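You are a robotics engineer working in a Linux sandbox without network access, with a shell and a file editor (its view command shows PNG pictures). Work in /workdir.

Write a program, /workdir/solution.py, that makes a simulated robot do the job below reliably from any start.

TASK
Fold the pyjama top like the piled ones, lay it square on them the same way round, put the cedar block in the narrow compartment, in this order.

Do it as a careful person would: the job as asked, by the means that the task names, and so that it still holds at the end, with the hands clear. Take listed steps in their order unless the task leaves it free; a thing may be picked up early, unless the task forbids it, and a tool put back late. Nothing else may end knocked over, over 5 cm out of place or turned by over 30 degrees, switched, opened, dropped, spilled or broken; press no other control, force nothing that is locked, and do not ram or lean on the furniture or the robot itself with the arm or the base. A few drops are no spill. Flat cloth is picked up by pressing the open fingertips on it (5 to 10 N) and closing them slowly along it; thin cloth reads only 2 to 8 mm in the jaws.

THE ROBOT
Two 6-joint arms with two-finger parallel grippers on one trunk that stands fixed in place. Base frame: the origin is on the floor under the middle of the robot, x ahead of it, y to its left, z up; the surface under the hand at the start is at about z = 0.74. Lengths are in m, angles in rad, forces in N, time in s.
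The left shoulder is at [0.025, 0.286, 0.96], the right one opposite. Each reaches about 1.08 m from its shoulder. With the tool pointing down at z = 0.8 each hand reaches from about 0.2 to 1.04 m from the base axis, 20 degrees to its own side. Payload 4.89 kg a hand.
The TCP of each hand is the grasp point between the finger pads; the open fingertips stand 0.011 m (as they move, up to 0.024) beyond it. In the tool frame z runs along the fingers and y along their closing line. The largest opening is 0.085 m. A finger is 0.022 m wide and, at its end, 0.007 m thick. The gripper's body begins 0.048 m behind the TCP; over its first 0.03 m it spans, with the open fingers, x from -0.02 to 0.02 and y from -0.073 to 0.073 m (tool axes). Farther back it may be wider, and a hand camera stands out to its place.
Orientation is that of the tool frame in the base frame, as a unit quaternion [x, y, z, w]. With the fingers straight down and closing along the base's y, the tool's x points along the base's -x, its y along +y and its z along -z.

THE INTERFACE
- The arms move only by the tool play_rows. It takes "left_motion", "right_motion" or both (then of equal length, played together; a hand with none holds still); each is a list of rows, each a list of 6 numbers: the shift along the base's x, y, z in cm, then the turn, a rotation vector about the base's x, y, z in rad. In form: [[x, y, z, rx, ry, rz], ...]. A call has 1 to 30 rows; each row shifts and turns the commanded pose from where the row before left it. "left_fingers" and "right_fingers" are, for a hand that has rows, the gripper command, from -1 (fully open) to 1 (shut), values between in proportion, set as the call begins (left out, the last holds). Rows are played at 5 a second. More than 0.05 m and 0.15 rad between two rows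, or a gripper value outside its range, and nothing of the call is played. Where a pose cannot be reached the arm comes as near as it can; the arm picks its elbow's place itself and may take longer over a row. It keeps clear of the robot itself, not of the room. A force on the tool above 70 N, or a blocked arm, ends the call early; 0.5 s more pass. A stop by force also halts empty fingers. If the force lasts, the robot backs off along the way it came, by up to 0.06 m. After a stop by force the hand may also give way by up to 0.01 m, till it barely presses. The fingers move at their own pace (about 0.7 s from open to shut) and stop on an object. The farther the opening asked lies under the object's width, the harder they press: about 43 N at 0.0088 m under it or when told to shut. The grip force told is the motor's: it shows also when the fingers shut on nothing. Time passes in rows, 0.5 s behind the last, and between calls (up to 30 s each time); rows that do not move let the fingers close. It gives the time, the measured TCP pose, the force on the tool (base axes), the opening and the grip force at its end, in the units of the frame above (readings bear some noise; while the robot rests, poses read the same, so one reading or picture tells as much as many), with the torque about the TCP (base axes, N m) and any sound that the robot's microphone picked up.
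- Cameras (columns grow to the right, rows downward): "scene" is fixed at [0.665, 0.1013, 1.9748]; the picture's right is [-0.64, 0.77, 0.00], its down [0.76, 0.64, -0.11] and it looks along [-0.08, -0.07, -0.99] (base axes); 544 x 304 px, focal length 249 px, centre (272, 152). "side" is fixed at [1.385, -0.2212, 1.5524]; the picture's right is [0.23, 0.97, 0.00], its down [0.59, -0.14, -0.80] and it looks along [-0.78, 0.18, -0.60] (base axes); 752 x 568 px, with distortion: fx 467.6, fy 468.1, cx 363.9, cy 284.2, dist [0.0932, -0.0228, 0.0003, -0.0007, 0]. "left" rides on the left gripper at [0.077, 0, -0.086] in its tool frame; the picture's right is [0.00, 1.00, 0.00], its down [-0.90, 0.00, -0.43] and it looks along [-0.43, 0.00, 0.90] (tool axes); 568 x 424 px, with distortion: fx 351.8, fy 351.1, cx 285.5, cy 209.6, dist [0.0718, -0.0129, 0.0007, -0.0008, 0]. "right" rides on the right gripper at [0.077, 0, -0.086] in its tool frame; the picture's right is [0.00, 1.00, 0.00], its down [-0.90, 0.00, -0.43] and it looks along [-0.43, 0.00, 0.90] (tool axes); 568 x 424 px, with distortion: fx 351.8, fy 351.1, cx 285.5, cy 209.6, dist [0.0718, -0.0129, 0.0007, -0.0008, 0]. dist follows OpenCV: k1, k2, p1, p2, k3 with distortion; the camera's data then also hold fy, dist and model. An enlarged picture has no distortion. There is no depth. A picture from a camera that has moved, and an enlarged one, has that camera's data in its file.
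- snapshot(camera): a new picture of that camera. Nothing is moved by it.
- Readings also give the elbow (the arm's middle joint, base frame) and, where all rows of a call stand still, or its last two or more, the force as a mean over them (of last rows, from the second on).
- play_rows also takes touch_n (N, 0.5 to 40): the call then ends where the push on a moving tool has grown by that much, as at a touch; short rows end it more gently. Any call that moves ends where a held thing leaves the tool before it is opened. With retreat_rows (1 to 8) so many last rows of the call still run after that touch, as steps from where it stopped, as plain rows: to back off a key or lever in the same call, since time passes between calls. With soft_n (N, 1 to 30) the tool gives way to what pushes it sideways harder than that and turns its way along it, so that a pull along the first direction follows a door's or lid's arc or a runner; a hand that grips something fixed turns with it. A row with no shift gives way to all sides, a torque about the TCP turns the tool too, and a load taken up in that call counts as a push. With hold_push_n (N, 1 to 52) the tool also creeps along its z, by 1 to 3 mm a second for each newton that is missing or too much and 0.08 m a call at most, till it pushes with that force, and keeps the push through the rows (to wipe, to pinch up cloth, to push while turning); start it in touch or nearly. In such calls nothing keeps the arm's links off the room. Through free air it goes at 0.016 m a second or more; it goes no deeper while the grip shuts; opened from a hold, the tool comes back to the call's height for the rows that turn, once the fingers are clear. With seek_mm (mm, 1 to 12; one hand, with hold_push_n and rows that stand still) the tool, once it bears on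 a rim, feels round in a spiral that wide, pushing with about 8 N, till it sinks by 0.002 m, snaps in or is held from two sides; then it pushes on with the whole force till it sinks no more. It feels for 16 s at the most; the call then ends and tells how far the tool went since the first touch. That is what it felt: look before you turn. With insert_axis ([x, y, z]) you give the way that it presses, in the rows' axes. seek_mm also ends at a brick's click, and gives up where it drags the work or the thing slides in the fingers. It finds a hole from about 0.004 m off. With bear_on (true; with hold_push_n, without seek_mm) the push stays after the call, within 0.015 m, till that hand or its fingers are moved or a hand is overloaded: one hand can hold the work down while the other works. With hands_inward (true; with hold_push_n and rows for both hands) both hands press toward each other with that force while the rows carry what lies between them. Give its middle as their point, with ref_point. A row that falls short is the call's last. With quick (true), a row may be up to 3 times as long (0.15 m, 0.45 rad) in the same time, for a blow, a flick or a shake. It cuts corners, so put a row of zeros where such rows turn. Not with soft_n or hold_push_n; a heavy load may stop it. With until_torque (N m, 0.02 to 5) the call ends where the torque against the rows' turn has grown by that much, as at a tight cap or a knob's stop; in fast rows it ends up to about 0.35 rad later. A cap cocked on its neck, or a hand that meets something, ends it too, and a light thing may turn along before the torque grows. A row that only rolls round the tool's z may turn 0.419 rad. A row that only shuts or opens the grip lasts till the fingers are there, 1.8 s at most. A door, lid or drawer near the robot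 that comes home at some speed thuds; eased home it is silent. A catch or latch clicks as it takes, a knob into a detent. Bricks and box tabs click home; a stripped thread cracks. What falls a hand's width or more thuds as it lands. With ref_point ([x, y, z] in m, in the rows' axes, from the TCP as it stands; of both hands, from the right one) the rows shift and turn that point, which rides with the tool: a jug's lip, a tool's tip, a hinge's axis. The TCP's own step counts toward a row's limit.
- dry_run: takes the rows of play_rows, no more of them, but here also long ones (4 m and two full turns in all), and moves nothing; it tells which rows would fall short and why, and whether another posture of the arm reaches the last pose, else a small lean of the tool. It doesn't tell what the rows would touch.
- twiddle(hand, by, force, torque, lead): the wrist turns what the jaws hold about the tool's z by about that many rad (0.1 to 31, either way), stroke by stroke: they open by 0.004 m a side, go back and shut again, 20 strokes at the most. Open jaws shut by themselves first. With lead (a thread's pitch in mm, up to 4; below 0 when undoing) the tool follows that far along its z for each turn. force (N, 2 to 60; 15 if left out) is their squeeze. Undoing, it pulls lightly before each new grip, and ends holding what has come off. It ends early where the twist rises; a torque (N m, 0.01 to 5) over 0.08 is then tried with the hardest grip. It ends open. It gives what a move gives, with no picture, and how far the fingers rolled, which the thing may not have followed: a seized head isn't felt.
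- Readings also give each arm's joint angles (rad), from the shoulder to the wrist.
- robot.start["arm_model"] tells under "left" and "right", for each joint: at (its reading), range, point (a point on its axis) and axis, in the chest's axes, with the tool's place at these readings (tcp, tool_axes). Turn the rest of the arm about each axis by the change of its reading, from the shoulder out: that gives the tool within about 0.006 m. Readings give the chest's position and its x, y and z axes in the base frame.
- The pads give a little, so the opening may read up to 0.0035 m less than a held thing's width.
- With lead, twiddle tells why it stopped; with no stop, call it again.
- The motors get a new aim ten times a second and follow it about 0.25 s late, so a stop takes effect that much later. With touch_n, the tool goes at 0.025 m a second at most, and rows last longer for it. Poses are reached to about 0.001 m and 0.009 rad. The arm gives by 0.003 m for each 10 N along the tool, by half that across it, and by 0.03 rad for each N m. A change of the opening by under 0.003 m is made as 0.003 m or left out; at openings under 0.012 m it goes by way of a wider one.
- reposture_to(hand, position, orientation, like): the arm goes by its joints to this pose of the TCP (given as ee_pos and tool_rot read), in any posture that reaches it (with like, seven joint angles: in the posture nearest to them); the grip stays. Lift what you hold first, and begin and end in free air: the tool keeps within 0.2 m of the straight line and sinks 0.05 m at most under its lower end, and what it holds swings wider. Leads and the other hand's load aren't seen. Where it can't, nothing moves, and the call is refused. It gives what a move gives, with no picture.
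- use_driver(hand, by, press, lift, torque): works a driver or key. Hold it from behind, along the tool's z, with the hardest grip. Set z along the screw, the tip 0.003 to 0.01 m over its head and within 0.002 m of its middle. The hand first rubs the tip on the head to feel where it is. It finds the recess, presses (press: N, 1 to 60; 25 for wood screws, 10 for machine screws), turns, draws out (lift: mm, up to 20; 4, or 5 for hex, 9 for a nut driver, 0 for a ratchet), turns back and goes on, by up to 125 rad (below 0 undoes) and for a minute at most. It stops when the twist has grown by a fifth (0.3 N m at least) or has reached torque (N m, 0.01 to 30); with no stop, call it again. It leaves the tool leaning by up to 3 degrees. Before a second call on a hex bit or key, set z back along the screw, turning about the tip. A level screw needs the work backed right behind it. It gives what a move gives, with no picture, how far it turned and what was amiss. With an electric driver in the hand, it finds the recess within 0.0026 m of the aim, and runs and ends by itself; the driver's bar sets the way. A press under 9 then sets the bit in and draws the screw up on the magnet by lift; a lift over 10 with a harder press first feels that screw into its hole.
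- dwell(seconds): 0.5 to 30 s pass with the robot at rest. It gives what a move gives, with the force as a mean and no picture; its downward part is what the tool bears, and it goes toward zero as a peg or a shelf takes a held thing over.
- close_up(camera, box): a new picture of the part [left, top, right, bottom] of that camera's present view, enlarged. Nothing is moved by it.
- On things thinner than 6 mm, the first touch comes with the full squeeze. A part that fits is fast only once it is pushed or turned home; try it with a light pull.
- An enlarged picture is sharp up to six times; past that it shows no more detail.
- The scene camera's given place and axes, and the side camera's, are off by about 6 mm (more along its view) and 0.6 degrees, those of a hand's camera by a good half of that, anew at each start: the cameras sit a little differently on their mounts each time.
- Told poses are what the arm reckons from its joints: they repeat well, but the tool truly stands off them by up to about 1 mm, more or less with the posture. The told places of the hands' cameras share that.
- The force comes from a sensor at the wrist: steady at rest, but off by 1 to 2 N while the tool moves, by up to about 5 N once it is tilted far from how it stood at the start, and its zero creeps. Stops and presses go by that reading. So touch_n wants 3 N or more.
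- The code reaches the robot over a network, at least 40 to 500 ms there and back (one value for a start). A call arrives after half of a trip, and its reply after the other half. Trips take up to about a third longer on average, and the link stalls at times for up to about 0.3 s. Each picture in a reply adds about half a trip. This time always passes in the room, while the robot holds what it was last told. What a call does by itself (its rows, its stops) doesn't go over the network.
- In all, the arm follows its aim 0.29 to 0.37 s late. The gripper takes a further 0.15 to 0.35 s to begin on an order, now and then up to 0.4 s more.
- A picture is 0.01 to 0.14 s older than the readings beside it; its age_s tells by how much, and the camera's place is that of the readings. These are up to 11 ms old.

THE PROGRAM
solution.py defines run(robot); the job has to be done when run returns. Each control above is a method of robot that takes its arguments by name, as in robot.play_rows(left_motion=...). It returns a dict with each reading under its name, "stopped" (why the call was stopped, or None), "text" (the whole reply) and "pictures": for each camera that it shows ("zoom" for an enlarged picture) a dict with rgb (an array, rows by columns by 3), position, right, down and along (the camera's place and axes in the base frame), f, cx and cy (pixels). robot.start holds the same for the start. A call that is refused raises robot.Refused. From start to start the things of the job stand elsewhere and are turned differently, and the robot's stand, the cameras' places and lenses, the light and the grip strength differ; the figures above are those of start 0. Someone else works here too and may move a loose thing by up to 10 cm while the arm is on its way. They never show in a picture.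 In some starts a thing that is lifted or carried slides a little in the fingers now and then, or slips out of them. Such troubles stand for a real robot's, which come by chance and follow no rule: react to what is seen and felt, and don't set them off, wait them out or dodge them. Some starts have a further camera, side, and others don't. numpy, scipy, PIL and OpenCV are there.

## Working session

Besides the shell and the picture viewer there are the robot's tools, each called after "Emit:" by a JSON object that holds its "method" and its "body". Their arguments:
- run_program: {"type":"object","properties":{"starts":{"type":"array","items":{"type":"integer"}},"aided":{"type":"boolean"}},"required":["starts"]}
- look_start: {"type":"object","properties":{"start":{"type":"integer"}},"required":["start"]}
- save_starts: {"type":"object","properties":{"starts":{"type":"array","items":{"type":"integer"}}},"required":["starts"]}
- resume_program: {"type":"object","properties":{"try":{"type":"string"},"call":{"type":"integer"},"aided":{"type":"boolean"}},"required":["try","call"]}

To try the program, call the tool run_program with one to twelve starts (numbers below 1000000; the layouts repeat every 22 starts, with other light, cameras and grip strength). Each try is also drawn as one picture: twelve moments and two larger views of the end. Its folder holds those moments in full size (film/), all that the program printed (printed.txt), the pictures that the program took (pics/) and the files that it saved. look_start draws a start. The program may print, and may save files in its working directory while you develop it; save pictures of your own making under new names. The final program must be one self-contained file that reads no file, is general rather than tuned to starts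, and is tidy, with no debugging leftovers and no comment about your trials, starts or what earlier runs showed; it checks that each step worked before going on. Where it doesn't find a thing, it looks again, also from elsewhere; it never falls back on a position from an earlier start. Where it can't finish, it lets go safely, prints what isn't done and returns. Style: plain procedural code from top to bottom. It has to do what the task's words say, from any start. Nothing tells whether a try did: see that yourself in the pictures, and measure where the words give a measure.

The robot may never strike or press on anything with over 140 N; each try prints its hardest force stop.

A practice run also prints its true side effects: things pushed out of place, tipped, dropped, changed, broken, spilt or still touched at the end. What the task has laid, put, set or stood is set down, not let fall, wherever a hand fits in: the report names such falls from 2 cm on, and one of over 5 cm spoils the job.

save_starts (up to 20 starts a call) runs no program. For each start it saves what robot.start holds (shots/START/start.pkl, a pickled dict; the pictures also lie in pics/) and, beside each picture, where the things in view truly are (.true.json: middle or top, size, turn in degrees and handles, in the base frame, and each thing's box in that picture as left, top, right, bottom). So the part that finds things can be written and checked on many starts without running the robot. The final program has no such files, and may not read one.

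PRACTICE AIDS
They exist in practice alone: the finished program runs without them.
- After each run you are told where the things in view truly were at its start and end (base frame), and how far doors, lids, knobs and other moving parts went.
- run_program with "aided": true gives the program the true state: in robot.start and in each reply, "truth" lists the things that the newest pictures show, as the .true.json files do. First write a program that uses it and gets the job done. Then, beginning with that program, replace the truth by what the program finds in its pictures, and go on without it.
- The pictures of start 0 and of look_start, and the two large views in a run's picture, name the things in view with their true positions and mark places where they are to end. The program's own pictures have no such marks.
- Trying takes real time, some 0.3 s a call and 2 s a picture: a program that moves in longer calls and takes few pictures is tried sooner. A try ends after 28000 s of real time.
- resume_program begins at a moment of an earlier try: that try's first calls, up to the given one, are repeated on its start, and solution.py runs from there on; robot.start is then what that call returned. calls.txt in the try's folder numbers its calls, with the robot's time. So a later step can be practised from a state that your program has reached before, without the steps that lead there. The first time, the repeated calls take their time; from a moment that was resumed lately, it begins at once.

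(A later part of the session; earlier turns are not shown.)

```bash
cd /workdir; cat src/40_find.py src/50_shape.py src/55_hold.py
```

```text
# ---------------------------------------------------------------- finding the things

def regions(mask, least_area):
    """The mask's connected regions of at least that area, the largest first."""
    _, labels, stats, _ = cv2.connectedComponentsWithStats(mask.astype(np.uint8), connectivity=4)
    order = 1 + np.argsort(-stats[1:, cv2.CC_STAT_AREA])
    return [labels == k for k in order if stats[k, cv2.CC_STAT_AREA] * MAP_CELL ** 2 >= least_area]


def opened(mask, size):
    kernel = cv2.getStructuringElement(cv2.MORPH_ELLIPSE, (size, size))
    return cv2.morphologyEx(mask.astype(np.uint8), cv2.MORPH_OPEN, kernel) > 0


def mask_points(mask):
    return MAP_ORIGIN + MAP_CELL * np.argwhere(mask)


def bounding_box(points):
    """The smallest rectangle round the points: its frame, x along the long side, and its size."""
    centre, size, degrees = cv2.minAreaRect(np.asarray(points, np.float32))
    angle = np.radians(degrees) + (np.pi / 2 if size[1] > size[0] else 0)
    return np.r_[centre, wrap(angle, np.pi)], np.array(sorted(size, reverse=True))


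def box_corners(frame, size, margin=0.0):
    x, y = np.asarray(size) / 2 + margin
    return to_table(frame, rectangle(-x, x, -y, y))


def learn_table_tint(picture):
    """Take the commonest tint in front of the robot as that of the table."""
    grid = np.stack(np.meshgrid(np.arange(0.5, 0.9, 0.004), np.arange(-0.4, 0.4, 0.004)), -1)
    colours, shown = rectified(picture, at_height(grid, TABLE_Z))
    state["table_tint"].pop(picture["camera"], None)
    values = tints(colours, picture["camera"])[shown]
    plain = values[values[:, 1] < np.percentile(values[:, 1], 30) + 0.12]
    state["table_tint"][picture["camera"]] = np.median(plain, axis=0).astype(np.float32)


def find_things(view):
    """The table and the rough places of the tray, the block and the loose top in a view from above."""
    red, yellow = (cv2.GaussianBlur(view[k], (0, 0), 1.0) for k in ("red", "yellow"))
    bare = opened(view["seen"] & (red < 0.11) & (np.abs(yellow) < 0.25) & (view["bright"] > 0.3), 7)
    tables = regions(bare, 0.2)
    if not tables:
        return {}
    found = {"table": bounding_box(mask_points(tables[0]))}
    on_table = map_polygon(box_corners(*found["table"], -0.006))
    for blob in regions(opened(on_table & view["seen"] & (red + yellow > 0.3), 5), 0.0012):
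        area = blob.sum() * MAP_CELL ** 2
        cloth = (yellow[blob] > 0.5).mean()
        wood = (opened(blob & (yellow < 0.45), 9)).sum() * MAP_CELL ** 2
        if area < 0.008 and np.median(red[blob]) > 0.42 and cloth < 0.5:
            found.setdefault("block", bounding_box(mask_points(blob)))
        elif area > 0.04 and wood > 0.008 and cloth > 0.2:
            frame, size = bounding_box(mask_points(blob))
            frame[2] += np.pi * (to_frame(frame, mask_points(blob & (yellow > 0.5)).mean(0))[0] < 0)
            found.setdefault("tray", (frame, size))
        elif area > 0.012 and cloth > 0.6:
            found.setdefault("top", bounding_box(mask_points(blob)))
    return found


def look_round(wanted=("table", "tray", "block", "top")):
    """Look over the whole table, from more places while a wanted thing is missing."""
    pictures = []
    for x, y, yaw in ((0.3, 0.3, 0.0), (0.58, 0.33, 0.0), (0.55, 0.2, 0.9), (0.6, 0.5, -0.9), (0.35, 0.55, 0.3)):
        travel({h: pose((x, y * SIDE[h]), 0.46, yaw * SIDE[h]) for h in HANDS}, {h: OPEN for h in HANDS})
        pictures += [snapshot(h) for h in HANDS]
        if len(pictures) < 4:
            continue
        for picture in pictures[2:4]:
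            learn_table_tint(picture)
        view = top_view(pictures, TABLE_Z + 0.01)
        found = find_things(view)
        dump('round', pictures); dbg(found); show('round', view, [box_corners(*b) for b in found.values()]) #DBG
        if all(name in found for name in wanted):
            state.update({name: found[name] for name in wanted})
            return
    raise Failed("could not find the " + ", ".join(name for name in wanted if name not in found))


def calibrate_cameras():
    """Each hand looks from several sides at the tray or at the top, whichever is on its side."""
    tray_hand = max(HANDS, key=lambda h: SIDE[h] * (state["tray"][0][1] - state["top"][0][1]))
    targets = {tray_hand: state["tray"][0][:2], OTHER[tray_hand]: state["top"][0][:2]}
    pictures = {h: [] for h in HANDS}
    for turn, distance, slant in ((-1.1, 0.36, 0.3), (-0.4, 0.42, 0.55), (0.2, 0.34, 0.15), (1.1, 0.38, 0.35)):
        travel({h: view_pose(h, at_height(t, TABLE_Z + 0.03), distance, turn, slant) for h, t in targets.items()})
        for hand in HANDS:
            pictures[hand].append(snapshot(hand))
    dump('calib', pictures) #DBG
    for hand in HANDS:
        calibrate(hand, pictures[hand])


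def map_free_space():
    free = map_polygon(box_corners(*state["table"]))
    for name, margin in (("tray", 0.0), ("block", 0.01)):
        free &= ~map_polygon(box_corners(*state[name], margin))
    state["room"] = signed_distance(free)


def without_tray(picture):
    """The picture with the tray and its pile marked as hidden."""
    corners = box_corners(*state["tray"], 0.004)
    outline = project(picture, np.vstack([at_height(corners, TABLE_Z + z) for z in (0.0, 0.05)]))
    clear = picture["clear"].copy()
    cv2.fillConvexPoly(clear, cv2.convexHull(np.clip(outline, -5000, 5000).astype(np.int32)), 0)
    return dict(picture, clear=clear)


def cloth_in(pictures, z=TABLE_Z + 0.003):
    """The loose top in these pictures: its outline as a map, where its print shows, and if it is all in view."""
    view = top_view([without_tray(p) for p in pictures], z)
    on_table = map_polygon(box_corners(*state["table"], -0.002))
    yellow = view["seen"] & on_table & (view["yellow"] > 0.34) & (view["red"] < view["yellow"])
    blobs = regions(opened(yellow, 3), 0.008)
    if not blobs:
        return None
    level = np.median(view["bright"][blobs[0]])
    white = view["seen"] & ~yellow & (view["bright"] > max(1.12 * level, 1.22)) & (view["red"] < 0.25)
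    white &= signed_distance(blobs[0]) > -0.025
    solid = ndimage.binary_fill_holes(cv2.morphologyEx((blobs[0] | opened(white, 3)).astype(np.uint8),
                                                       cv2.MORPH_CLOSE, np.ones((3, 3), np.uint8)))
    mask = regions(solid, 0.008)[0]
    depth = cv2.GaussianBlur(signed_distance(mask), (0, 0), 0.8)
    rim = (depth < 0) & (depth > -0.006) & (state["room"] > 0.02)
    points = mask_points(mask)
    contour = max(cv2.findContours(mask.astype(np.uint8), cv2.RETR_EXTERNAL, cv2.CHAIN_APPROX_NONE)[0], key=len)
    return {"mask": mask, "depth": depth, "points": points, "centre": points.mean(0), "view": view,
            "outline": MAP_ORIGIN + MAP_CELL * contour[:, 0, ::-1], "area": mask.sum() * MAP_CELL ** 2,
            "print": opened(white & mask, 3), "whole": (rim & ~view["seen"]).sum() < 20, "pictures": pictures}


def find_top():
    """Where the loose top lies. If it is nowhere on the free table, it is fetched from the tray."""
    try:
        look_round(("top",))
    except Failed:
        lift_off_tray()
        look_round(("top",))
    return state["top"][0][:2]


def look_at_top(near, height=0.003, plumb=False):
    """Look at the loose top, which should lie near that point: with both hands, or with one from straight above."""
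    pictures = []
    for back, turn in ((0.11, 0.0), (0.17, 0.6), (0.11, -0.6), (0.17, 0.0)):
        goals = {}
        for hand in HANDS:
            spot = np.array([np.clip(near[0] - back, 0.3, 0.72), near[1] + 0.15 * SIDE[hand]])
            if spare_reach(hand, spot, 0.43, 0.12) > 0:
                goals[hand] = pose(spot, 0.43)
        if plumb or len(goals) < 2:
            hand = nearer_hand(near)
            goals = {hand: view_pose(hand, at_height(near, TABLE_Z), 0.56, turn, 0.03 if plumb else 0.2)}
        travel(goals, {h: OPEN for h in goals})
        pictures += [snapshot(h) for h in goals]
        cloth = cloth_in(pictures, TABLE_Z + height)
        if cloth is None:
            near, pictures = find_top(), []
            continue
        dump('top', pictures) #DBG
        if cloth["whole"]:
            break
        near = cloth["centre"]
    if cloth is None:
        raise Failed("the top is not to be seen")
    return cloth


# ---------------------------------------------------------------- the top's shape

# One half of the top lying flat. x runs from the tips of the collar toward the hem, y sideways.
HALF_OUTLINE = np.array([[0.018, 0.0], [0.0145, 0.028], [0.0, 0.051], [0.012, 0.063], [0.021, 0.08], [0.047, 0.14],
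                         [0.112, 0.246], [0.196, 0.194], [0.187, 0.158], [0.42, 0.155], [0.42, 0.0]])
OUTLINE = np.vstack([HALF_OUTLINE[::-1] * [1, -1], HALF_OUTLINE[1:-1]])
COLLAR = along_line(np.vstack([HALF_OUTLINE[4:0:-1] * [1, -1], HALF_OUTLINE[:5]]), 0.003)
COLLAR_TIP, CUFF, HEM_CORNER = HALF_OUTLINE[[2, 6, 9]]
SHOULDER = np.array([0.057, 0.155])
LENGTH = HEM_CORNER[0]
BOTH_SIDES = np.array([[1, 1], [1, -1]])


def fit_line(depth, line, frame, scale=0.002):
    """Shift and turn the frame until the line given in it lies on the outline of a depth map."""
    return least_squares(lambda f: map_values(depth, to_table(f, line)), frame, loss="cauchy",
                         f_scale=scale, x_scale=[0.01, 0.01, 0.1], max_nfev=30).x


def collar_misfit(cloth, frame, line):
    collar, neck, shoulders = (map_values(cloth["depth"], to_table(frame, points))
                               for points in (line, [[0.06, 0]], [0.042, 0.128] * BOTH_SIDES))
    return np.abs(collar).mean() + max(0, 0.02 - neck[0]) + 0.2 * max(0, np.abs(shoulders).max() - 0.018)


def find_collar(cloth, expected, tolerance):
    """The top's frame, if its collar and both its shoulders show in the outline, near where they are expected."""
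    outline = along_line(cloth["outline"], 0.004, closed=True)
    guesses = [np.r_[(a + b) / 2, heading(b - a) + turn] for turn in (np.pi / 2, -np.pi / 2)
               for a, b in zip(np.roll(outline, 14, 0), np.roll(outline, -14, 0))]
    fits = [(1.0, None)]
    guesses = [g for g in guesses if expected is None or frames_agree(g, expected, 0.055, 0.6)]
    for guess in sorted(guesses, key=lambda g: collar_misfit(cloth, g, COLLAR))[:12]:
        for line in (COLLAR * [1, width] for width in (0.93, 1.0, 1.08)):
            frame = fit_line(cloth["depth"], line, guess)
            covered = cloth["mask"][map_polygon(to_table(frame, OUTLINE))]
            stray = max(0, 0.95 - covered.sum() / cloth["mask"].sum())
            if expected is None or frames_agree(frame, expected, 0.055, 0.3):
                fits.append((collar_misfit(cloth, frame, line) + 0.01 * stray - 0.005 * (covered.mean() - 0.45), frame))
    misfit, frame = min(fits, key=lambda fit: fit[0])
    cloth['misfit'] = misfit #DBG
    return frame if misfit < tolerance else None


def shoulder_points(cloth, frame):
    """The outer ends of the shoulders: where the outline has led equally far from the collar's tips."""
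    outline = to_frame(frame, cloth["outline"])
    points = []
    for mirror in BOTH_SIDES:
        reach = np.linalg.norm(outline - COLLAR_TIP * mirror, axis=1) - np.linalg.norm(SHOULDER - COLLAR_TIP)
        points.append(outline[np.argmin(5 * np.abs(reach) + np.linalg.norm(outline - SHOULDER * mirror, axis=1))])
    return to_table(frame, points)


def shows_front(cloth, frame):
    """Whether the print or the seam of the front's deep neckline is to be seen."""
    across = np.linspace(-0.036, 0.036, 25)
    neckline = np.stack([0.061 - 14 * across ** 2, across], -1)
    shades = np.array([map_values(cloth["view"]["bright"], to_table(frame, neckline + [shift, 0]))
                       for shift in np.arange(-0.008, 0.017, 0.002)])
    seam = np.median(shades[4:] / shades[:-4], axis=1).max()
    chest = map_polygon(to_table(frame, rectangle(0.08, 0.24, -0.08, 0.08)))
    printed = (cloth["print"] & chest).sum() * MAP_CELL ** 2
    dbg('seam %.3f print %.4f' % (seam, printed)) #DBG
    return printed > 0.0003 or (seam > 1.09 and cloth["area"] < 0.12)


def outermost(cloth, frame, way, x_range=(-1.0, 1.0)):
    """The point of the outline, in the frame, that lies farthest in a direction."""
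    outline = to_frame(frame, cloth["outline"])
    outline = outline[(outline[:, 0] > x_range[0]) & (outline[:, 0] < x_range[1])]
    if not len(outline):
        raise Failed("the top is not where it was")
    extent = outline @ way
    return outline[extent > extent.max() - 0.002].mean(0)


def hem_corners(cloth, frame):
    return np.array([outermost(cloth, frame, way) for way in BOTH_SIDES])


def cuffs(cloth, frame):
    return np.array([outermost(cloth, frame, way, (0.0, 0.22)) for way in BOTH_SIDES * [-0.1, 1]])


def squared(cloth, collar):
    """The frame at the collar whose x runs through the middle of the hem."""
    return collar + [0, 0, heading(hem_corners(cloth, collar).mean(0))]


def flaw_of(cloth, collar, leniency):
    """What keeps the top from counting as spread out on its bed, front down, or None."""
    frame = squared(cloth, collar)
    hem, sleeves = hem_corners(cloth, frame), np.abs(cuffs(cloth, frame)[:, 1])
    body = map_polygon(to_table(frame, rectangle(0.06, LENGTH - 0.025, -0.135, 0.135)))
    gaps = map_values(cloth["depth"], to_table(collar, COLLAR))
    dbg('body', hem.ravel(), 'cuffs', cuffs(cloth, frame).ravel(), 'skew %.3f' % (frame[2] - collar[2]), 'cover %.3f' % cloth["mask"][body].mean(), 'gaps %.1f %.1f' % (1000 * gaps.min(), 1000 * gaps.max())) #DBG
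    checks = {"its front is up": not shows_front(cloth, frame),
              "it is not drawn out": hem[:, 0].mean() > LENGTH - 0.015 and cloth["mask"][body].mean() > 0.98,
              "its collar is curled": np.abs(gaps).max() < 0.006 + 0.001 * leniency,
              "its hem is not spread": hem[0, 1] - hem[1, 1] > 0.275,
              "it lies askew": np.ptp(hem[:, 0]) < 0.036 and abs(frame[2] - collar[2]) < 0.11 + 0.01 * leniency,
              "a sleeve is not spread": sleeves.min() > 0.2 - 0.011 * leniency,
              "it is off its bed": frames_agree(frame, state["bed"], 0.07, 0.25)}
    return next((flaw for flaw, fine in checks.items() if not fine), None)


def find_hem(cloth, expected=None):
    """The two corners of a straight edge that is as long as the hem and not where the collar should be."""
    outline = along_line(cloth["outline"], 0.004, closed=True)
    before, after = (unit(np.roll(outline, k, 0) - outline) for k in (12, -12))
    convex = map_values(cloth["depth"], outline + 0.02 * (before + after)) > 0
    sharpness = np.where(convex, (before * after).sum(1), -1)
    corners = outline[(sharpness > -0.55) & (sharpness == ndimage.maximum_filter1d(sharpness, 17, mode="wrap"))]
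    if expected is not None:
        corners = corners[to_frame(expected, corners)[:, 0] > 0.19]
    edges = [(0.014, None)]
    for ends in map(np.array, itertools.combinations(corners, 2)):
        length = np.linalg.norm(ends[0] - ends[1])
        if 0.21 < length < 0.34 and cloth["area"] > 0.055:
            gap = np.abs(map_values(cloth["depth"], np.linspace(*ends, 30))).mean()
            edges.append((gap + 0.05 * abs(length - 0.3), ends))
    return min(edges, key=lambda edge: edge[0])[1]


def farthest_ends(cloth, last_held=()):
    """The two points of the outline that lie farthest apart, by preference others than were held last."""
    hull = cv2.convexHull(cloth["outline"].astype(np.float32))[:, 0].astype(float)
    fresh = np.min([np.linalg.norm(hull - point, axis=1) for point in last_held] + [np.full(len(hull), 0.1)], axis=0)
    merit = np.linalg.norm(hull[:, None] - hull, axis=-1) + 0.3 * np.maximum(fresh[:, None], fresh)
    return hull[list(np.unravel_index(merit.argmax(), merit.shape))]


def apex(cloth, ends):
    """The point of the outline that lies farthest from the line between two ends."""
    across = to_frame(np.r_[ends[0], heading(ends[1] - ends[0])], cloth["outline"])[:, 1]
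    return cloth["outline"][np.abs(across).argmax()]


# ---------------------------------------------------------------- taking hold of cloth

EDGE_PINCH = 0.024      # openings with which the fingertips are set on an edge, on an end and on a fold
END_PINCH = 0.032
FOLD_PINCH = 0.032
WIDER = (0.0, 0.006, 0.014)     # added to these in one try after another
FIRM_HOLD, ALL_LAYERS = 0.0014, 0.0033      # least openings on an edge and on the folded top


def end_spot(cloth, end):
    """The spot nearest to an end at which both fingertips rest on cloth, and their closing direction."""
    pads = np.array([[s * (END_PINCH / 2 + d), w] for s in (-1, 1) for d in (0.0, 0.006) for w in (-0.008, 0, 0.008)])
    places = cloth["points"][np.linalg.norm(cloth["points"] - end, axis=1) < 0.07]
    crowding = np.maximum(0.03 - map_values(state["room"], places), 0)
    options = []
    for closing in np.arange(0, np.pi, np.pi / 12):
        cover = np.clip(map_values(cloth["depth"], places[:, None] + to_table([0, 0, closing], pads)), -0.01, 0.002)
        cost = np.linalg.norm(places - end, axis=1) - 6 * cover.mean(1) + 2 * crowding
        spot, hand = places[cost.argmin()], nearer_hand(end)
        options.append((cost.min() + 0.3 * lean_cost(grip_pose(hand, spot, 0, closing + np.pi / 2)), spot, closing))
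    return min(options, key=lambda option: option[0])[1:]


def edge_spot(cloth, point, outward, inset=0.011):
    """The spot a little inside the cloth's edge on a line through a point."""
    steps = np.arange(-0.05, 0.05, 0.001)
    inside = steps[map_values(cloth["depth"], point + steps[:, None] * outward) > 0]
    if not len(inside):
        raise Failed("no cloth where it was expected")
    return point + (inside.max() - inset) * outward


def yaws_for(closing):
    """The yaws at which the fingers close along that direction."""
    yaw = wrap(closing - np.pi / 2, np.pi)
    return [yaw, yaw - np.copysign(np.pi, yaw)]


def grip_pose(hand, spot, height, yaw, least_lean=0.0):
    """A pose for gripping. Where it must lean to reach, it does so with both fingertips level if it can."""
    way = direction(yaw) * np.copysign(1, direction(yaw) @ (spot - shoulder(hand)[:2]))
    poses = np.array([pose(spot, height + 0.011 * np.sin(lean), yaw, pointing(way, lean))
                      for lean in np.arange(least_lean, 0.55, 0.02)])
    spans = np.maximum(stretch(hand, poses), FULL_STRETCH - 0.002)
    return lean_to_reach(hand, poses[spans.argmin()][None])[0]


def lean_cost(grip):
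    """A cost for a grip's lean, high where it lifts one fingertip above the other."""
    return 0.1 * np.linalg.norm(grip[4:]) + 0.7 * abs(grip[4:] @ direction(grip[3]))


def grip_choices(hand, spot, closing, height):
    """Poses with which a hand can pinch at a spot, each with a cost that grows with its lean and its turn."""
    choices = []
    for turn, lean in itertools.product((0.0, 0.5, -0.5, 0.9, -0.9), (0.0, 0.3)):
        for yaw in yaws_for(closing + turn):
            grip = grip_pose(hand, spot, height, yaw, lean)
            choices.append((lean_cost(grip) + 0.002 * abs(yaw) + 0.06 * abs(turn), grip))
    return choices


def two_hand_grips(spots, closings, plans, height=0.0):
    """Share two spots between the hands and choose their grips so that a plan is easiest to carry out.

    plans(grips, order) yields each hand's further poses with a cost; order tells which spot each hand has.
    Returns the best plan's score, its grips and its further poses."""
    pairs, best = [], (-0.4, None, None)
    for order in ({"left": 0, "right": 1}, {"left": 1, "right": 0}):
        if min(spare_reach(h, spots[k], height, 0.5) for h, k in order.items()) > -0.02:
            choices = (grip_choices(h, spots[k], closings[k], height) for h, k in order.items())
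            for (a, left), (b, right) in itertools.product(*choices):
                pairs.append((a + b, {"left": left, "right": right}, order))
    for cost, grips, order in sorted(pairs, key=lambda pair: pair[0])[:200]:
        if 0.04 - cost < best[0]:
            break
        room = ease({h: np.array([g + RAISED, g]) for h, g in grips.items()})
        for further, extra in plans(grips, order) if room > 0.004 else ():
            if min(room, 0.04) - cost - extra > best[0]:
                margin = ease({h: np.vstack([grips[h], further[h], further[h][-1] + RAISED]) for h in HANDS})
                score = min(margin, room, 0.04) - cost - extra
                if margin > 0.004 and score > best[0]:
                    best = score, grips, further
    if best[1] is None:
        raise Failed("the two spots cannot be held at once")
    dbg('grips', [best[0]], 0, best[1]) #DBG
    return best


def room_under(hand):
    """How far the table under a hand is clear all round."""
    return map_values(state["room"], [measured_pose(hand)[:2]])[0]


def check_hold(hands):
    if not all(holds_cloth(h) for h in hands):
        raise Failed("the fingers hold no cloth")


def close_on_cloth(grips, width):
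    """Press the open fingertips on the cloth at these poses, close them and lift them a little."""
    hands = list(grips)
    if any(state["shut"][h] for h in hands):
        hold_still(hands, 1, {h: width for h in hands})
    move({h: [g + [0, 0, 0.004, 0, 0, 0]] for h, g in grips.items()}, step=0.04)
    for _ in range(9):
        before = {h: measured_pose(h)[2] for h in hands}
        hold_still(hands, 3, hold_push_n=7)
        if all(before[h] - measured_pose(h)[2] < 0.006 or state["reading"][h + "_contact_force"][2] > 3 for h in hands):
            break
    hs('pressed', hands) #DBG
    hold_still(hands, 3, {h: 0.0 for h in hands}, hold_push_n=7)
    hs('pinched', hands) #DBG
    play({h: [[0, 0, 0.75, 0, 0, 0]] * 2 + [[0] * 6] * 2 for h in hands})
    hs('lifted', hands) #DBG


def pinch(grips, width, least=FIRM_HOLD):
    """Take hold of the cloth at these poses. A hand that gets too little tries again, opened wider."""
    travel({h: g + RAISED for h, g in grips.items()}, {h: width for h in grips})
    pending = grips
    for wider in WIDER:
        close_on_cloth(pending, width + wider)
        pending = {h: g for h, g in grips.items() if opening(h) < least}
        if not pending:
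            break
    check_hold(grips)


def let_go(hands, away=(0.0, 0.0), width=0.022):
    """Open the fingers and leave the cloth, upward and a little to one side."""
    hold_still(hands, 1, {h: width for h in hands})
    away = np.asarray(away, float)
    move({h: [shifted(h, *(0.02 * away), 0.02), shifted(h, *(0.03 * away), 0.11)] for h in hands})


def carry_to_bed(holding):
    """Carry hanging cloth to above the middle of the bed."""
    if len(holding) == 1:
        move({OTHER[holding[0]]: [shifted(OTHER[holding[0]], z=0.05), rest_pose(OTHER[holding[0]])]})
    places = {h: measured_pose(h) for h in holding}
    shift = to_table(state["bed"], (LENGTH / 2, 0)) - np.mean([p[:2] for p in places.values()], axis=0)
    height = max(0.65 - 0.15 * len(holding), *(p[2] - TABLE_Z for p in places.values()))
    move({h: [pose(p[:2] + share * shift, height, p[3]) for share in (0.15, 1)] for h, p in places.items()})


def put_down():
    """Lower whatever cloth the hands still hold, to the free table if they can, and let it go."""
    holding = [h for h in HANDS if holds_cloth(h)]
    low = [h for h in HANDS if h not in holding and measured_pose(h)[2] < TABLE_Z + 0.1]
    if low:
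        let_go(low, width=max(0.022, *(opening(h) for h in low)))
    if not holding:
        return
    if min(room_under(h) for h in holding) < 0.12:
        attempted(lambda: carry_to_bed(holding))
    height = 0.03 if min(room_under(h) for h in holding) > 0.03 else PILE_HEIGHT + 0.04
    attempted(lambda: move({h: [pose(measured_pose(h)[:2], height, measured_pose(h)[3])] for h in holding}), 2)
    let_go(holding)


def pull_taut(most):
    """Draw the hands apart until the cloth between them pulls, by that much at most."""
    apart = unit(measured_pose("left")[:2] - measured_pose("right")[:2])
    move({h: [shifted(h, *(SIDE[h] * apart * most / 2))] for h in HANDS}, step=0.005, touch_n=3)
    span = np.linalg.norm(measured_pose("left")[:2] - measured_pose("right")[:2])
    dbg('taut', span, [opening(h) for h in HANDS]) #DBG
    check_hold(HANDS)
    return span


def with_span(paths, span):
    """Both hands' poses, moved along the line between them so that they are that far apart."""
    middle = (paths["left"][:, :2] + paths["right"][:, :2]) / 2
    return {h: np.hstack([middle + span / 2 * unit(p[:, :2] - middle), p[:, 2:]]) for h, p in paths.items()}


def line_turn(grips, frame, sides):
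    """The turn that brings the line between the hands across a frame, the left hand on that side of it."""
    line = heading(grips["left"][:2] - grips["right"][:2])
    return wrap(frame[2] + (sides - 1) * np.pi / 2) - wrap(line - np.pi / 2)


def halfway(first, second):
    """The hands' poses half way between two pairs of poses, with the line between them kept at its length."""
    middle = {h: (first[h] + second[h]) / 2 for h in HANDS}
    line = middle["left"][:2] - middle["right"][:2]
    span = np.mean([np.linalg.norm(pair["left"][:2] - pair["right"][:2]) for pair in (first, second)])
    return {h: middle[h] + np.r_[SIDE[h] * (span * unit(line) - line) / 2, 0, 0, 0, 0] for h in HANDS}
```

```bash
cd /workdir; cat src/60_spread.py src/70_fold.py
```

```text
# ---------------------------------------------------------------- spreading the top

SHORT_RUN = 0.26        # so far the top is drawn along when only its upper part has to lie flat
SMOOTHING = 0.09        # so far it is pulled back by its hem after it has been laid down by its shoulders


def best_place(footprint, reaches, near, angles, liking=lambda angle: 0.0):
    """The frame in which a footprint has most room and the hands reach best, with its score.

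    Each reach is (hand, point in the frame, height, greatest lean)."""
    grid = np.array(list(itertools.product(np.arange(0.2, 1.1, 0.0125), np.arange(-0.6, 0.61, 0.025))))
    edge = along_line(footprint, 0.04, closed=True)
    options = []
    for angle in angles:
        room = map_values(state["room"], grid[:, None] + to_table([0, 0, angle], edge)).min(1)
        spare = np.min([spare_reach(hand, grid + to_table([0, 0, angle], point), height, lean)
                        for hand, point, height, lean in reaches], axis=0)
        score = np.minimum(room, 0.06) + 4 * np.minimum(room - 0.012, 0) + np.minimum(spare, 0.04)
        score += np.minimum(spare, 0) + liking(angle) - 0.03 * np.linalg.norm(grid - near, axis=1)
        options.append((np.r_[grid[score.argmax()], angle], score.max()))
    return max(options, key=lambda option: option[1])


def folding_ease(bed):
    """The score of the hardest of the three folds for a top that lies on this bed, or somewhat off it."""
    off = 0.015 * np.array([1, np.cos(bed[2])])
    try:
        sides = [plan_side_fold(bed + np.r_[off * side, 0], CUFF * side, HEM_CORNER * side)[0] for side in BOTH_SIDES]
        return min(*sides, plan_hem_fold(bed, [LENGTH, 0.07] * BOTH_SIDES)[0])
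    except Failed:
        return -1.0


def choose_beds():
    """Choose where the top is folded, its collar away from the pile's, and where it is laid to turn it round."""
    sides = -np.sign(np.cos(pile_frame()[2]))
    reaches = []
    for hand in HANDS:
        own = [1, sides * SIDE[hand]]
        far, near = (HEM_CORNER * own, CUFF * own)[::int(sides)]
        reaches += [(hand, far, 0, 0.1), (OTHER[hand], near, 0, 0.1),
                    (hand, HEM_CORNER * own * [1, 0.45], 0, -0.05),
                    (hand, (SHOULDER - [SMOOTHING, 0]) * own, 0, -0.1),
                    (hand, (LENGTH, SHOULDER[1] * own[1]), LENGTH, 0.9)]
    sleeve_tops = (OUTLINE[:, 0] < CUFF[0] + 0.01) & (OUTLINE[:, 0] >= SHOULDER[0] - 0.01)
    footprint = OUTLINE - np.outer(sleeve_tops, [SMOOTHING - 0.01, 0])
    options = []
    for turn, y in itertools.product((0, 0.15, -0.15, 0.3, -0.3, 0.45, -0.45, 0.6, -0.6), (0, 0.15, -0.15)):
        angle = (1 - sides) * np.pi / 2 + turn
        bed, score = best_place(footprint, reaches, (0.55, y) - direction(angle) * LENGTH / 2, [angle])
        if score > max([option[0] for option in options], default=-9) - 0.04:
            options.append((score + folding_ease(bed) - 0.01 * abs(turn), bed))
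        if options[-1][0] > 0.125:
            break
    dbg('bed options', len(options), max(o[0] for o in options)) #DBG
    state["bed"] = max(options, key=lambda option: option[0])[1]
    reaches = [(h, SHOULDER * side, 0, 0.0) for h in HANDS for side in BOTH_SIDES]
    reaches += [(h, (SHORT_RUN + 0.05, 0.14 * SIDE[h]), LENGTH, 0.9) for h in HANDS]
    footprint = rectangle(0, SHORT_RUN + 0.08, -0.2, 0.2)
    state["cross_bed"], _ = best_place(footprint, reaches, (0.5, 0), (-np.pi / 2, np.pi / 2))
    dbg('beds', state["bed"], state["cross_bed"]) #DBG


def draw_out(cloth, end):
    """Hang the top from one end and lay it down lengthwise. Returns where that end and the other lie."""
    spot, closing = end_spot(cloth, end)
    hand = nearer_hand(spot)
    reaches = [(hand, (-0.35, 0), 0.55, 0.6), (hand, (0.25, 0), 0, 0.0), (OTHER[hand], (-0.27, 0), 0, 0.0)]
    frame, _ = best_place(rectangle(-0.34, 0.28, -0.13, 0.13), reaches + [(hand, (-0.25, 0), 0, 0.0)], spot,
                          np.arange(-np.pi, np.pi, np.pi / 12), lambda angle: -0.02 * abs(np.cos(angle)))
    start, tail, finish = to_table(frame, [(-0.35, 0), (-0.22, 0), (0.25, 0)])
    yaw = min(yaws_for(closing), key=lambda y: abs(y - heading(spot - shoulder(hand)[:2])))
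    last_yaw = yaws_for(frame[2])[0]
    pinch({hand: grip_pose(hand, spot, 0.002, yaw)}, END_PINCH)
    middle = cloth["centre"]
    move({hand: [pose((spot + middle) / 2, 0.3, yaw), pose(middle, 0.5, yaw), pose(start, 0.55, last_yaw)]})
    hold_still([hand], 2)
    check_hold([hand])
    move({hand: [pose(start, 0.5, last_yaw), pose(finish, 0.01, last_yaw)]})
    let_go([hand], direction(frame[2]))
    return np.array([finish, tail])


def lift_and_lay(spots, closings, width, span, depth, places, lean=0.0):
    """Hang the top between two spots, pull it taut and lay it down with the held edge leading.

    places(order) lists frames whose x runs from the held edge back along the cloth, each with the side
    of it that the left hand takes, the length of the way and a cost.
    Returns the frame that was taken and where the two spots have come to lie."""
    def plans(grips, order):
        slack = min(np.linalg.norm(spots[0] - spots[1]), span - 0.015)
        for frame, sides, way, cost in places(order):
            turn, tilt = line_turn(grips, frame, sides), pointing(direction(frame[2]), lean)
            route = [(way, slack, depth + 0.035, 0), (way, span + 0.03, depth + 0.01, 0),
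                     (way - 0.1, span, depth - 0.04, 0), (0.1, span, 0.105, 1), (0, span, 0.008, 1)]
            lifted = {h: pose(g[:2], 0.18, g[3]) for h, g in grips.items()}
            laying = [{h: pose(to_table(frame, (x, sides * SIDE[h] * y / 2)), z, g[3] + turn, leaning * tilt)
                       for h, g in grips.items()} for x, y, z, leaning in route]
            pairs = [lifted, halfway(lifted, laying[0])] + laying
            yield {h: np.array([pair[h] for pair in pairs]) for h in HANDS}, cost + 0.01 * abs(turn)

    _, grips, further = two_hand_grips(spots, closings, plans)
    pinch(grips, width)
    move({h: p[:3] for h, p in further.items()})
    taut = pull_taut(span + 0.03 - np.linalg.norm(further["left"][2, :2] - further["right"][2, :2]))
    laying = with_span({h: p[3:] for h, p in further.items()}, taut - 0.006)
    move(laying, step=0.035)
    back = unit(laying["left"][-2, :2] - laying["left"][-1, :2])
    hs('laid') #DBG
    let_go(HANDS, -back)
    held = np.array([laying[h][-1, :2] for h in HANDS])
    return np.r_[held.mean(0), heading(back)], held


def spread_between_ends(cloth, ends):
    """Hold the top by two opposite ends and lay it down doubled. Returns where they and its tail lie."""
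    spots, closings = zip(*(end_spot(cloth, end) for end in ends))
    options = []
    for sides in (1, -1):
        reaches = [(h, (x, 0.25 * sides * SIDE[h]), z, lean) for h in HANDS
                   for x, z, lean in ((0, 0, 0.2), (0.36, 0.34, 0.7))]
        reaches += [(h, (0.2, 0.05 * sides * SIDE[OTHER[h]]), 0, 0.0) for h in HANDS]
        frame, score = best_place(rectangle(-0.04, 0.31, -0.28, 0.28), reaches, cloth["centre"],
                                  np.arange(-np.pi, np.pi, np.pi / 12), lambda angle: 0.02 * sides * np.cos(angle))
        options.append((frame, sides, 0.36, -score))
    options = [option[:3] + (option[3] - min(o[3] for o in options),) for option in options]
    laid, held = lift_and_lay(spots, closings, END_PINCH, 0.49, 0.3, lambda order: options)
    return np.vstack([held, to_table(laid, (0.3, 0))])


def spread_by_hem(cloth, corners):
    """Hang the top by the corners of its hem and lay it on its bed, which brings out its collar."""
    spots, closings = zip(*(end_spot(cloth, corner) for corner in corners))
    frame = advanced(state["bed"], LENGTH - 0.01) + [0, 0, np.pi]
    places = [(frame, np.sign(np.cos(frame[2])), LENGTH + 0.05, 0.0)]
    lift_and_lay(spots, closings, END_PINCH, 0.28, LENGTH - 0.015, lambda order: places, 0.3)
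    return state["bed"]


def spread_by_shoulders(cloth, frame, shoulders):
    """Hang the top by its shoulders and lay it front down beyond its bed, or crosswise if the arms would cross.

    Returns the frame in which it should lie then."""
    spots = [edge_spot(cloth, point, -direction(frame[2]), 0.012) for point in shoulders]
    inset = SHOULDER[0] + 0.01
    bed, cross_bed = advanced(state["bed"], inset - SMOOTHING), advanced(state["cross_bed"], inset)
    sides = np.sign(np.cos(bed[2]))
    left_spot = int((sides > 0) == shows_front(cloth, frame))

    def places(order):
        if order["left"] == left_spot:
            return [(bed, sides, LENGTH + 0.02, 0.0)]
        return [(cross_bed + [x, 0, 0], side, SHORT_RUN, 0.12 + 0.1 * x) for side in (1, -1) for x in (0.0, 0.05)]

    laid, _ = lift_and_lay(spots, [frame[2]] * 2, EDGE_PINCH, 2 * SHOULDER[1], LENGTH - SHOULDER[0], places, 0.5)
    return advanced(laid, -inset)


def wants_smoothing(cloth, frame):
    """Whether the top lies beyond its bed, front down and with its hem spread."""
    hem = hem_corners(cloth, frame)
    beyond_bed = advanced(state["bed"], -SMOOTHING)
    spread = hem[:, 0].min() > LENGTH - 0.08 and 0.25 < hem[0, 1] - hem[1, 1] < 0.34
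    return frames_agree(frame, beyond_bed, 0.055, 0.3) and spread and not shows_front(cloth, frame)


def smooth_by_hem(cloth, frame):
    """Pull the top onto its bed by its hem, which draws out what is curled under at its shoulders."""
    bed = state["bed"]
    spots = [edge_spot(cloth, corner, direction(frame[2]), 0.012)
             for corner in to_table(frame, hem_corners(cloth, frame) - [0, 0.018] * BOTH_SIDES)]
    span = np.linalg.norm(spots[0] - spots[1])
    goals = to_table(bed, [LENGTH - 0.004, span / 2] * BOTH_SIDES)
    turn, lean = wrap(bed[2] - frame[2]), pointing(-direction(bed[2]), 0.3)

    def plans(grips, order):
        yield {h: np.array([pose((spots[k] + goals[k]) / 2, 0.03, grips[h][3] + turn, lean),
                            pose(goals[k], 0.008, grips[h][3] + turn, lean)]) for h, k in order.items()}, 0.0

    _, grips, further = two_hand_grips(spots, [frame[2]] * 2, plans)
    pinch(grips, EDGE_PINCH)
    move(with_span(further, pull_taut(0.024) - 0.008), step=0.015)
    let_go(HANDS, direction(bed[2]))
    return bed


def collar_after(step, cloth, expected):
    """The top's frame, if its collar shows after that step. What was taken for the hem may have been a side."""
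    collar = find_collar(cloth, expected, {"ends": 0.0033, "hem": 0.005}.get(step, 0.0027))
    return find_collar(cloth, None, 0.002) if collar is None and step == "hem" else collar


def since(steps, *kinds):
    """The steps that followed the last one of these kinds."""
    return list(itertools.takewhile(lambda step: step not in kinds, reversed(steps)))


def spreading_step(cloth, collar, expected, held, steps):
    """Take the next step toward a flat top, given the steps so far and where the last one held and left it.

    Returns the frame in which the top should lie now, if that is known, and the points that it was held by."""
    frame, last, recent = expected if collar is None else collar, steps[-1], steps[-7:]
    both_hands = recent[-2:] != ["trouble"] * 2
    crosswise = expected is not None and frames_agree(expected, state["cross_bed"], 0.07, 0.1)
    if both_hands and frame is not None and wants_smoothing(cloth, frame):
        steps.append("smooth")
        return smooth_by_hem(cloth, frame), ()
    lately = since(steps, "draw", "ends", "hem")
    shoulders_spent = lately.count("shoulders") + lately.count("smooth") // 3 >= 4
    if both_hands and (collar is not None or crosswise) and not shoulders_spent:
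        steps.append("shoulders")
        shoulders = to_table(frame, SHOULDER * BOTH_SIDES) if collar is None else shoulder_points(cloth, collar)
        return spread_by_shoulders(cloth, frame, shoulders), ()
    hem = find_hem(cloth, frame)
    hem_spent = recent.count("hem") >= 2 or since(steps, "draw", "ends").count("hem") >= 2
    if both_hands and hem is not None and last not in ("start", "draw", "hem") and not hem_spent:
        steps.append("hem")
        return spread_by_hem(cloth, hem), ()
    ends = farthest_ends(cloth, held[:2] if last == "ends" else ())
    drawn_out = len(steps) > 2 and np.linalg.norm(ends[0] - ends[1]) > (0.43 if last == "draw" else 0.47)
    if both_hands and drawn_out and recent[-2:] != ["ends"] * 2:
        steps.append("ends")
        return None, spread_between_ends(cloth, ends)
    if last == "ends":
        end = apex(cloth, held)
    elif last == "draw":
        end = max(ends, key=lambda e: np.linalg.norm(e - held[0]))
    else:
        end = sorted(ends, key=lambda e: np.linalg.norm(e - (0.5, 0)))[recent.count("trouble") // 2 % 2]
    steps.append("draw")
    return None, draw_out(cloth, end)


def spread_top():
    """Work on the top until it lies flat on its bed, front down. Returns what is seen of it and its frame."""
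    near, expected, held, steps = state["top"][0][:2], None, (), ["start"]
    while time_left() and steps[-6:] != ["trouble"] * 6:
        done = len(steps)
        if state['reading']['time'] > VAR.get('cap', 1e9): break #DBG
        try:
            put_down()
            cloth = look_at_top(find_top() if steps[-3:] == ["trouble"] * 3 else near)
            near, collar = cloth["centre"], collar_after(steps[-1], cloth, expected)
            dbg('top: %.3f long, %.3f m2, collar %.1f' % (np.linalg.norm(np.subtract(*farthest_ends(cloth))), cloth['area'], 1000 * cloth['misfit']), truth1()) #DBG
            show('top', cloth['view'], [to_table(collar, OUTLINE)] if collar is not None else [], cloth) #DBG
            leniency = np.clip(steps.count("smooth") - 1, 0, 3)
            flaw = "its collar does not show" if collar is None else flaw_of(cloth, collar, leniency)
            if flaw is None:
                return cloth, squared(cloth, collar)
            expected, held = spreading_step(cloth, collar, expected, held, steps)
            say(f"spread the top ({steps[-1]}), since {flaw}")
            near = np.mean(held, axis=0) if expected is None else to_table(expected, (LENGTH / 2, 0))
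        except Failed as trouble:
            say(f"once more: {trouble}")
            dbg('was', steps[done:]) #DBG
            steps[done:], expected = ["trouble"], None
    raise Failed("the top would not lie flat")


# ---------------------------------------------------------------- folding the top

FOLD_WIDTHS = np.array([0.091, 0.081])      # from the middle to a side fold, at the sleeve and at the hem
HEM_LANDING = 0.04                          # from the collar to where the fingers lay the hem down


def plan_fold(spots, goals, closing, lean, landing, height=0.0):
    """Plan how an edge, pinched at two spots, is carried over in an arc to lie at the goals."""
    def plans(grips, order):
        further = {}
        for hand, k in order.items():
            way = goals[k] - spots[k]
            rise = 0.3 * np.linalg.norm(way) + 0.008
            further[hand] = np.array([pose(spots[k] + way * (1 - np.cos(np.pi * s)) / 2,
                                           rise * np.sin(np.pi * s) + landing * s, grips[hand][3],
                                           pointing(-unit(way), lean * s) + (1 - s) * grips[hand][4:])
                                      for s in np.linspace(0, 1, 7)[1:]])
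        yield further, 0.0

    return two_hand_grips(spots, [closing] * 2, plans, height)


def plan_side_fold(frame, cuff, corner, wider=0.0):
    """Plan the fold of one side in over the back, by the tip of its sleeve and the corner of the hem."""
    side = np.sign(cuff[1])
    spots = np.array([cuff + [0.005, -0.012 * side], corner + [-0.017, -0.01 * side]])
    goals = spots * [1, -1] + np.outer(2 * FOLD_WIDTHS + wider, [0, side])
    landing = 0.012 if side > 0 else 0.015
    return plan_fold(to_table(frame, spots), to_table(frame, goals), frame[2] + np.pi / 2, 0.6, landing)


def plan_hem_fold(frame, spots):
    """Plan the fold of the lower half up over the sleeves."""
    goals = spots * [-1, 1] + [HEM_LANDING, 0] + spots.mean(0) * [1, -1]
    return plan_fold(to_table(frame, spots), to_table(frame, goals), frame[2], 0.5, 0.022, 0.002)


def fold_over(plan, wider):
    """Carry out a fold, if both hands get a firm hold. Returns whether they did."""
    _, grips, further = plan
    travel({h: g + RAISED for h, g in grips.items()}, {h: EDGE_PINCH + wider for h in HANDS})
    close_on_cloth(grips, EDGE_PINCH + wider)
    if min(opening(h) for h in HANDS) < FIRM_HOLD:
        let_go(HANDS)
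        return False
    move(further, step=0.025)
    check_hold(HANDS)
    hs('landed') #DBG
    let_go(HANDS, unit(further["left"][-1, :2] - grips["left"][:2]))
    return True


def end_spots(cloth, frame, length, inset):
    """Two spots on the end of the folded top that lies away from its collar, each near one side."""
    edges = [outermost(cloth, frame, side * [0, 1], (length - 0.07, length - 0.02))[1] for side in BOTH_SIDES]
    return np.array([edge_spot(cloth, to_table(frame, (length, y - inset * side[1])), direction(frame[2]), 0.01)
                     for y, side in zip(edges, BOTH_SIDES)])


def side_widths(cloth, frame, length):
    """How far the cloth reaches to either side, in bands from the shoulders on."""
    bands = [(x, x + 0.03) for x in np.arange(0.04, length - 0.05, 0.03)]
    return np.abs([[outermost(cloth, frame, side * [0, 1], band)[1] for band in bands] for side in BOTH_SIDES])


def fold_top(cloth, frame):
    """Fold the flat top into a packet. Returns what is seen of it, its frame and its length."""
    for side, name in enumerate(("one side in", "the other side in", "the hem up")):
        say(f"folding {name}")
        for wider in WIDER:
            if side < 2:
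                plan = plan_side_fold(frame, cuffs(cloth, frame)[side], hem_corners(cloth, frame)[side], wider)
            else:
                plan = plan_hem_fold(frame, to_frame(frame, end_spots(cloth, frame, LENGTH, 0.015)))
            folded = fold_over(plan, wider)
            if folded and side == 2:
                return look_at_packet(frame)
            cloth = look_at_top(to_table(frame, (LENGTH / 2, 0)), 0.006)
            collar = fit_line(cloth["depth"], COLLAR[4:-4], frame)
            dbg('fold look', folded, to_frame(frame, collar[:2]), collar[2] - frame[2], truth1()) #DBG
            if np.linalg.norm(collar[:2] - frame[:2]) < 0.03:
                frame = np.r_[collar[:2], frame[2]]
            show('fold', cloth['view'], [to_table(frame, rectangle(0, LENGTH, -0.09, 0.09))], cloth, 0.26) #DBG
            if folded:
                break
        else:
            raise Failed("the fingers hold no cloth")
        widths = side_widths(cloth, frame, LENGTH)[:side + 1]
        dbg('widths', widths.min(1), widths.max(1)) #DBG
        if widths.max() > 0.105 or widths.min() < 0.064:
            raise Failed("a side fold is off its line")


def look_at_packet(frame):
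    """Look at the folded top and check its size. Returns what is seen of it, its frame and its length."""
    cloth = look_at_top(to_table(frame, (0.15, 0)), 0.014, plumb=True)
    box, _ = bounding_box(cloth["outline"])
    angle = frame[2] + wrap(box[2] - frame[2], np.pi / 2)
    outline = to_frame(np.r_[box[:2], angle], cloth["outline"])
    length, width = np.ptp(outline, axis=0)
    frame = np.r_[box[:2] - length / 2 * direction(angle), angle]
    show('fold', cloth['view'], [to_table(frame, rectangle(0, length, -width / 2, width / 2))], cloth, 0.26) #DBG
    dbg('packet %.3f x %.3f fill %.3f' % (length, width, cloth["area"] / (length * width)), truth1()) #DBG
    if np.abs([length, width] - PILE_SIZE).max() > 0.017 or cloth["area"] < 0.85 * length * width:
        raise Failed("the folded top is not of the piled ones' size")
    return cloth, frame, length
```

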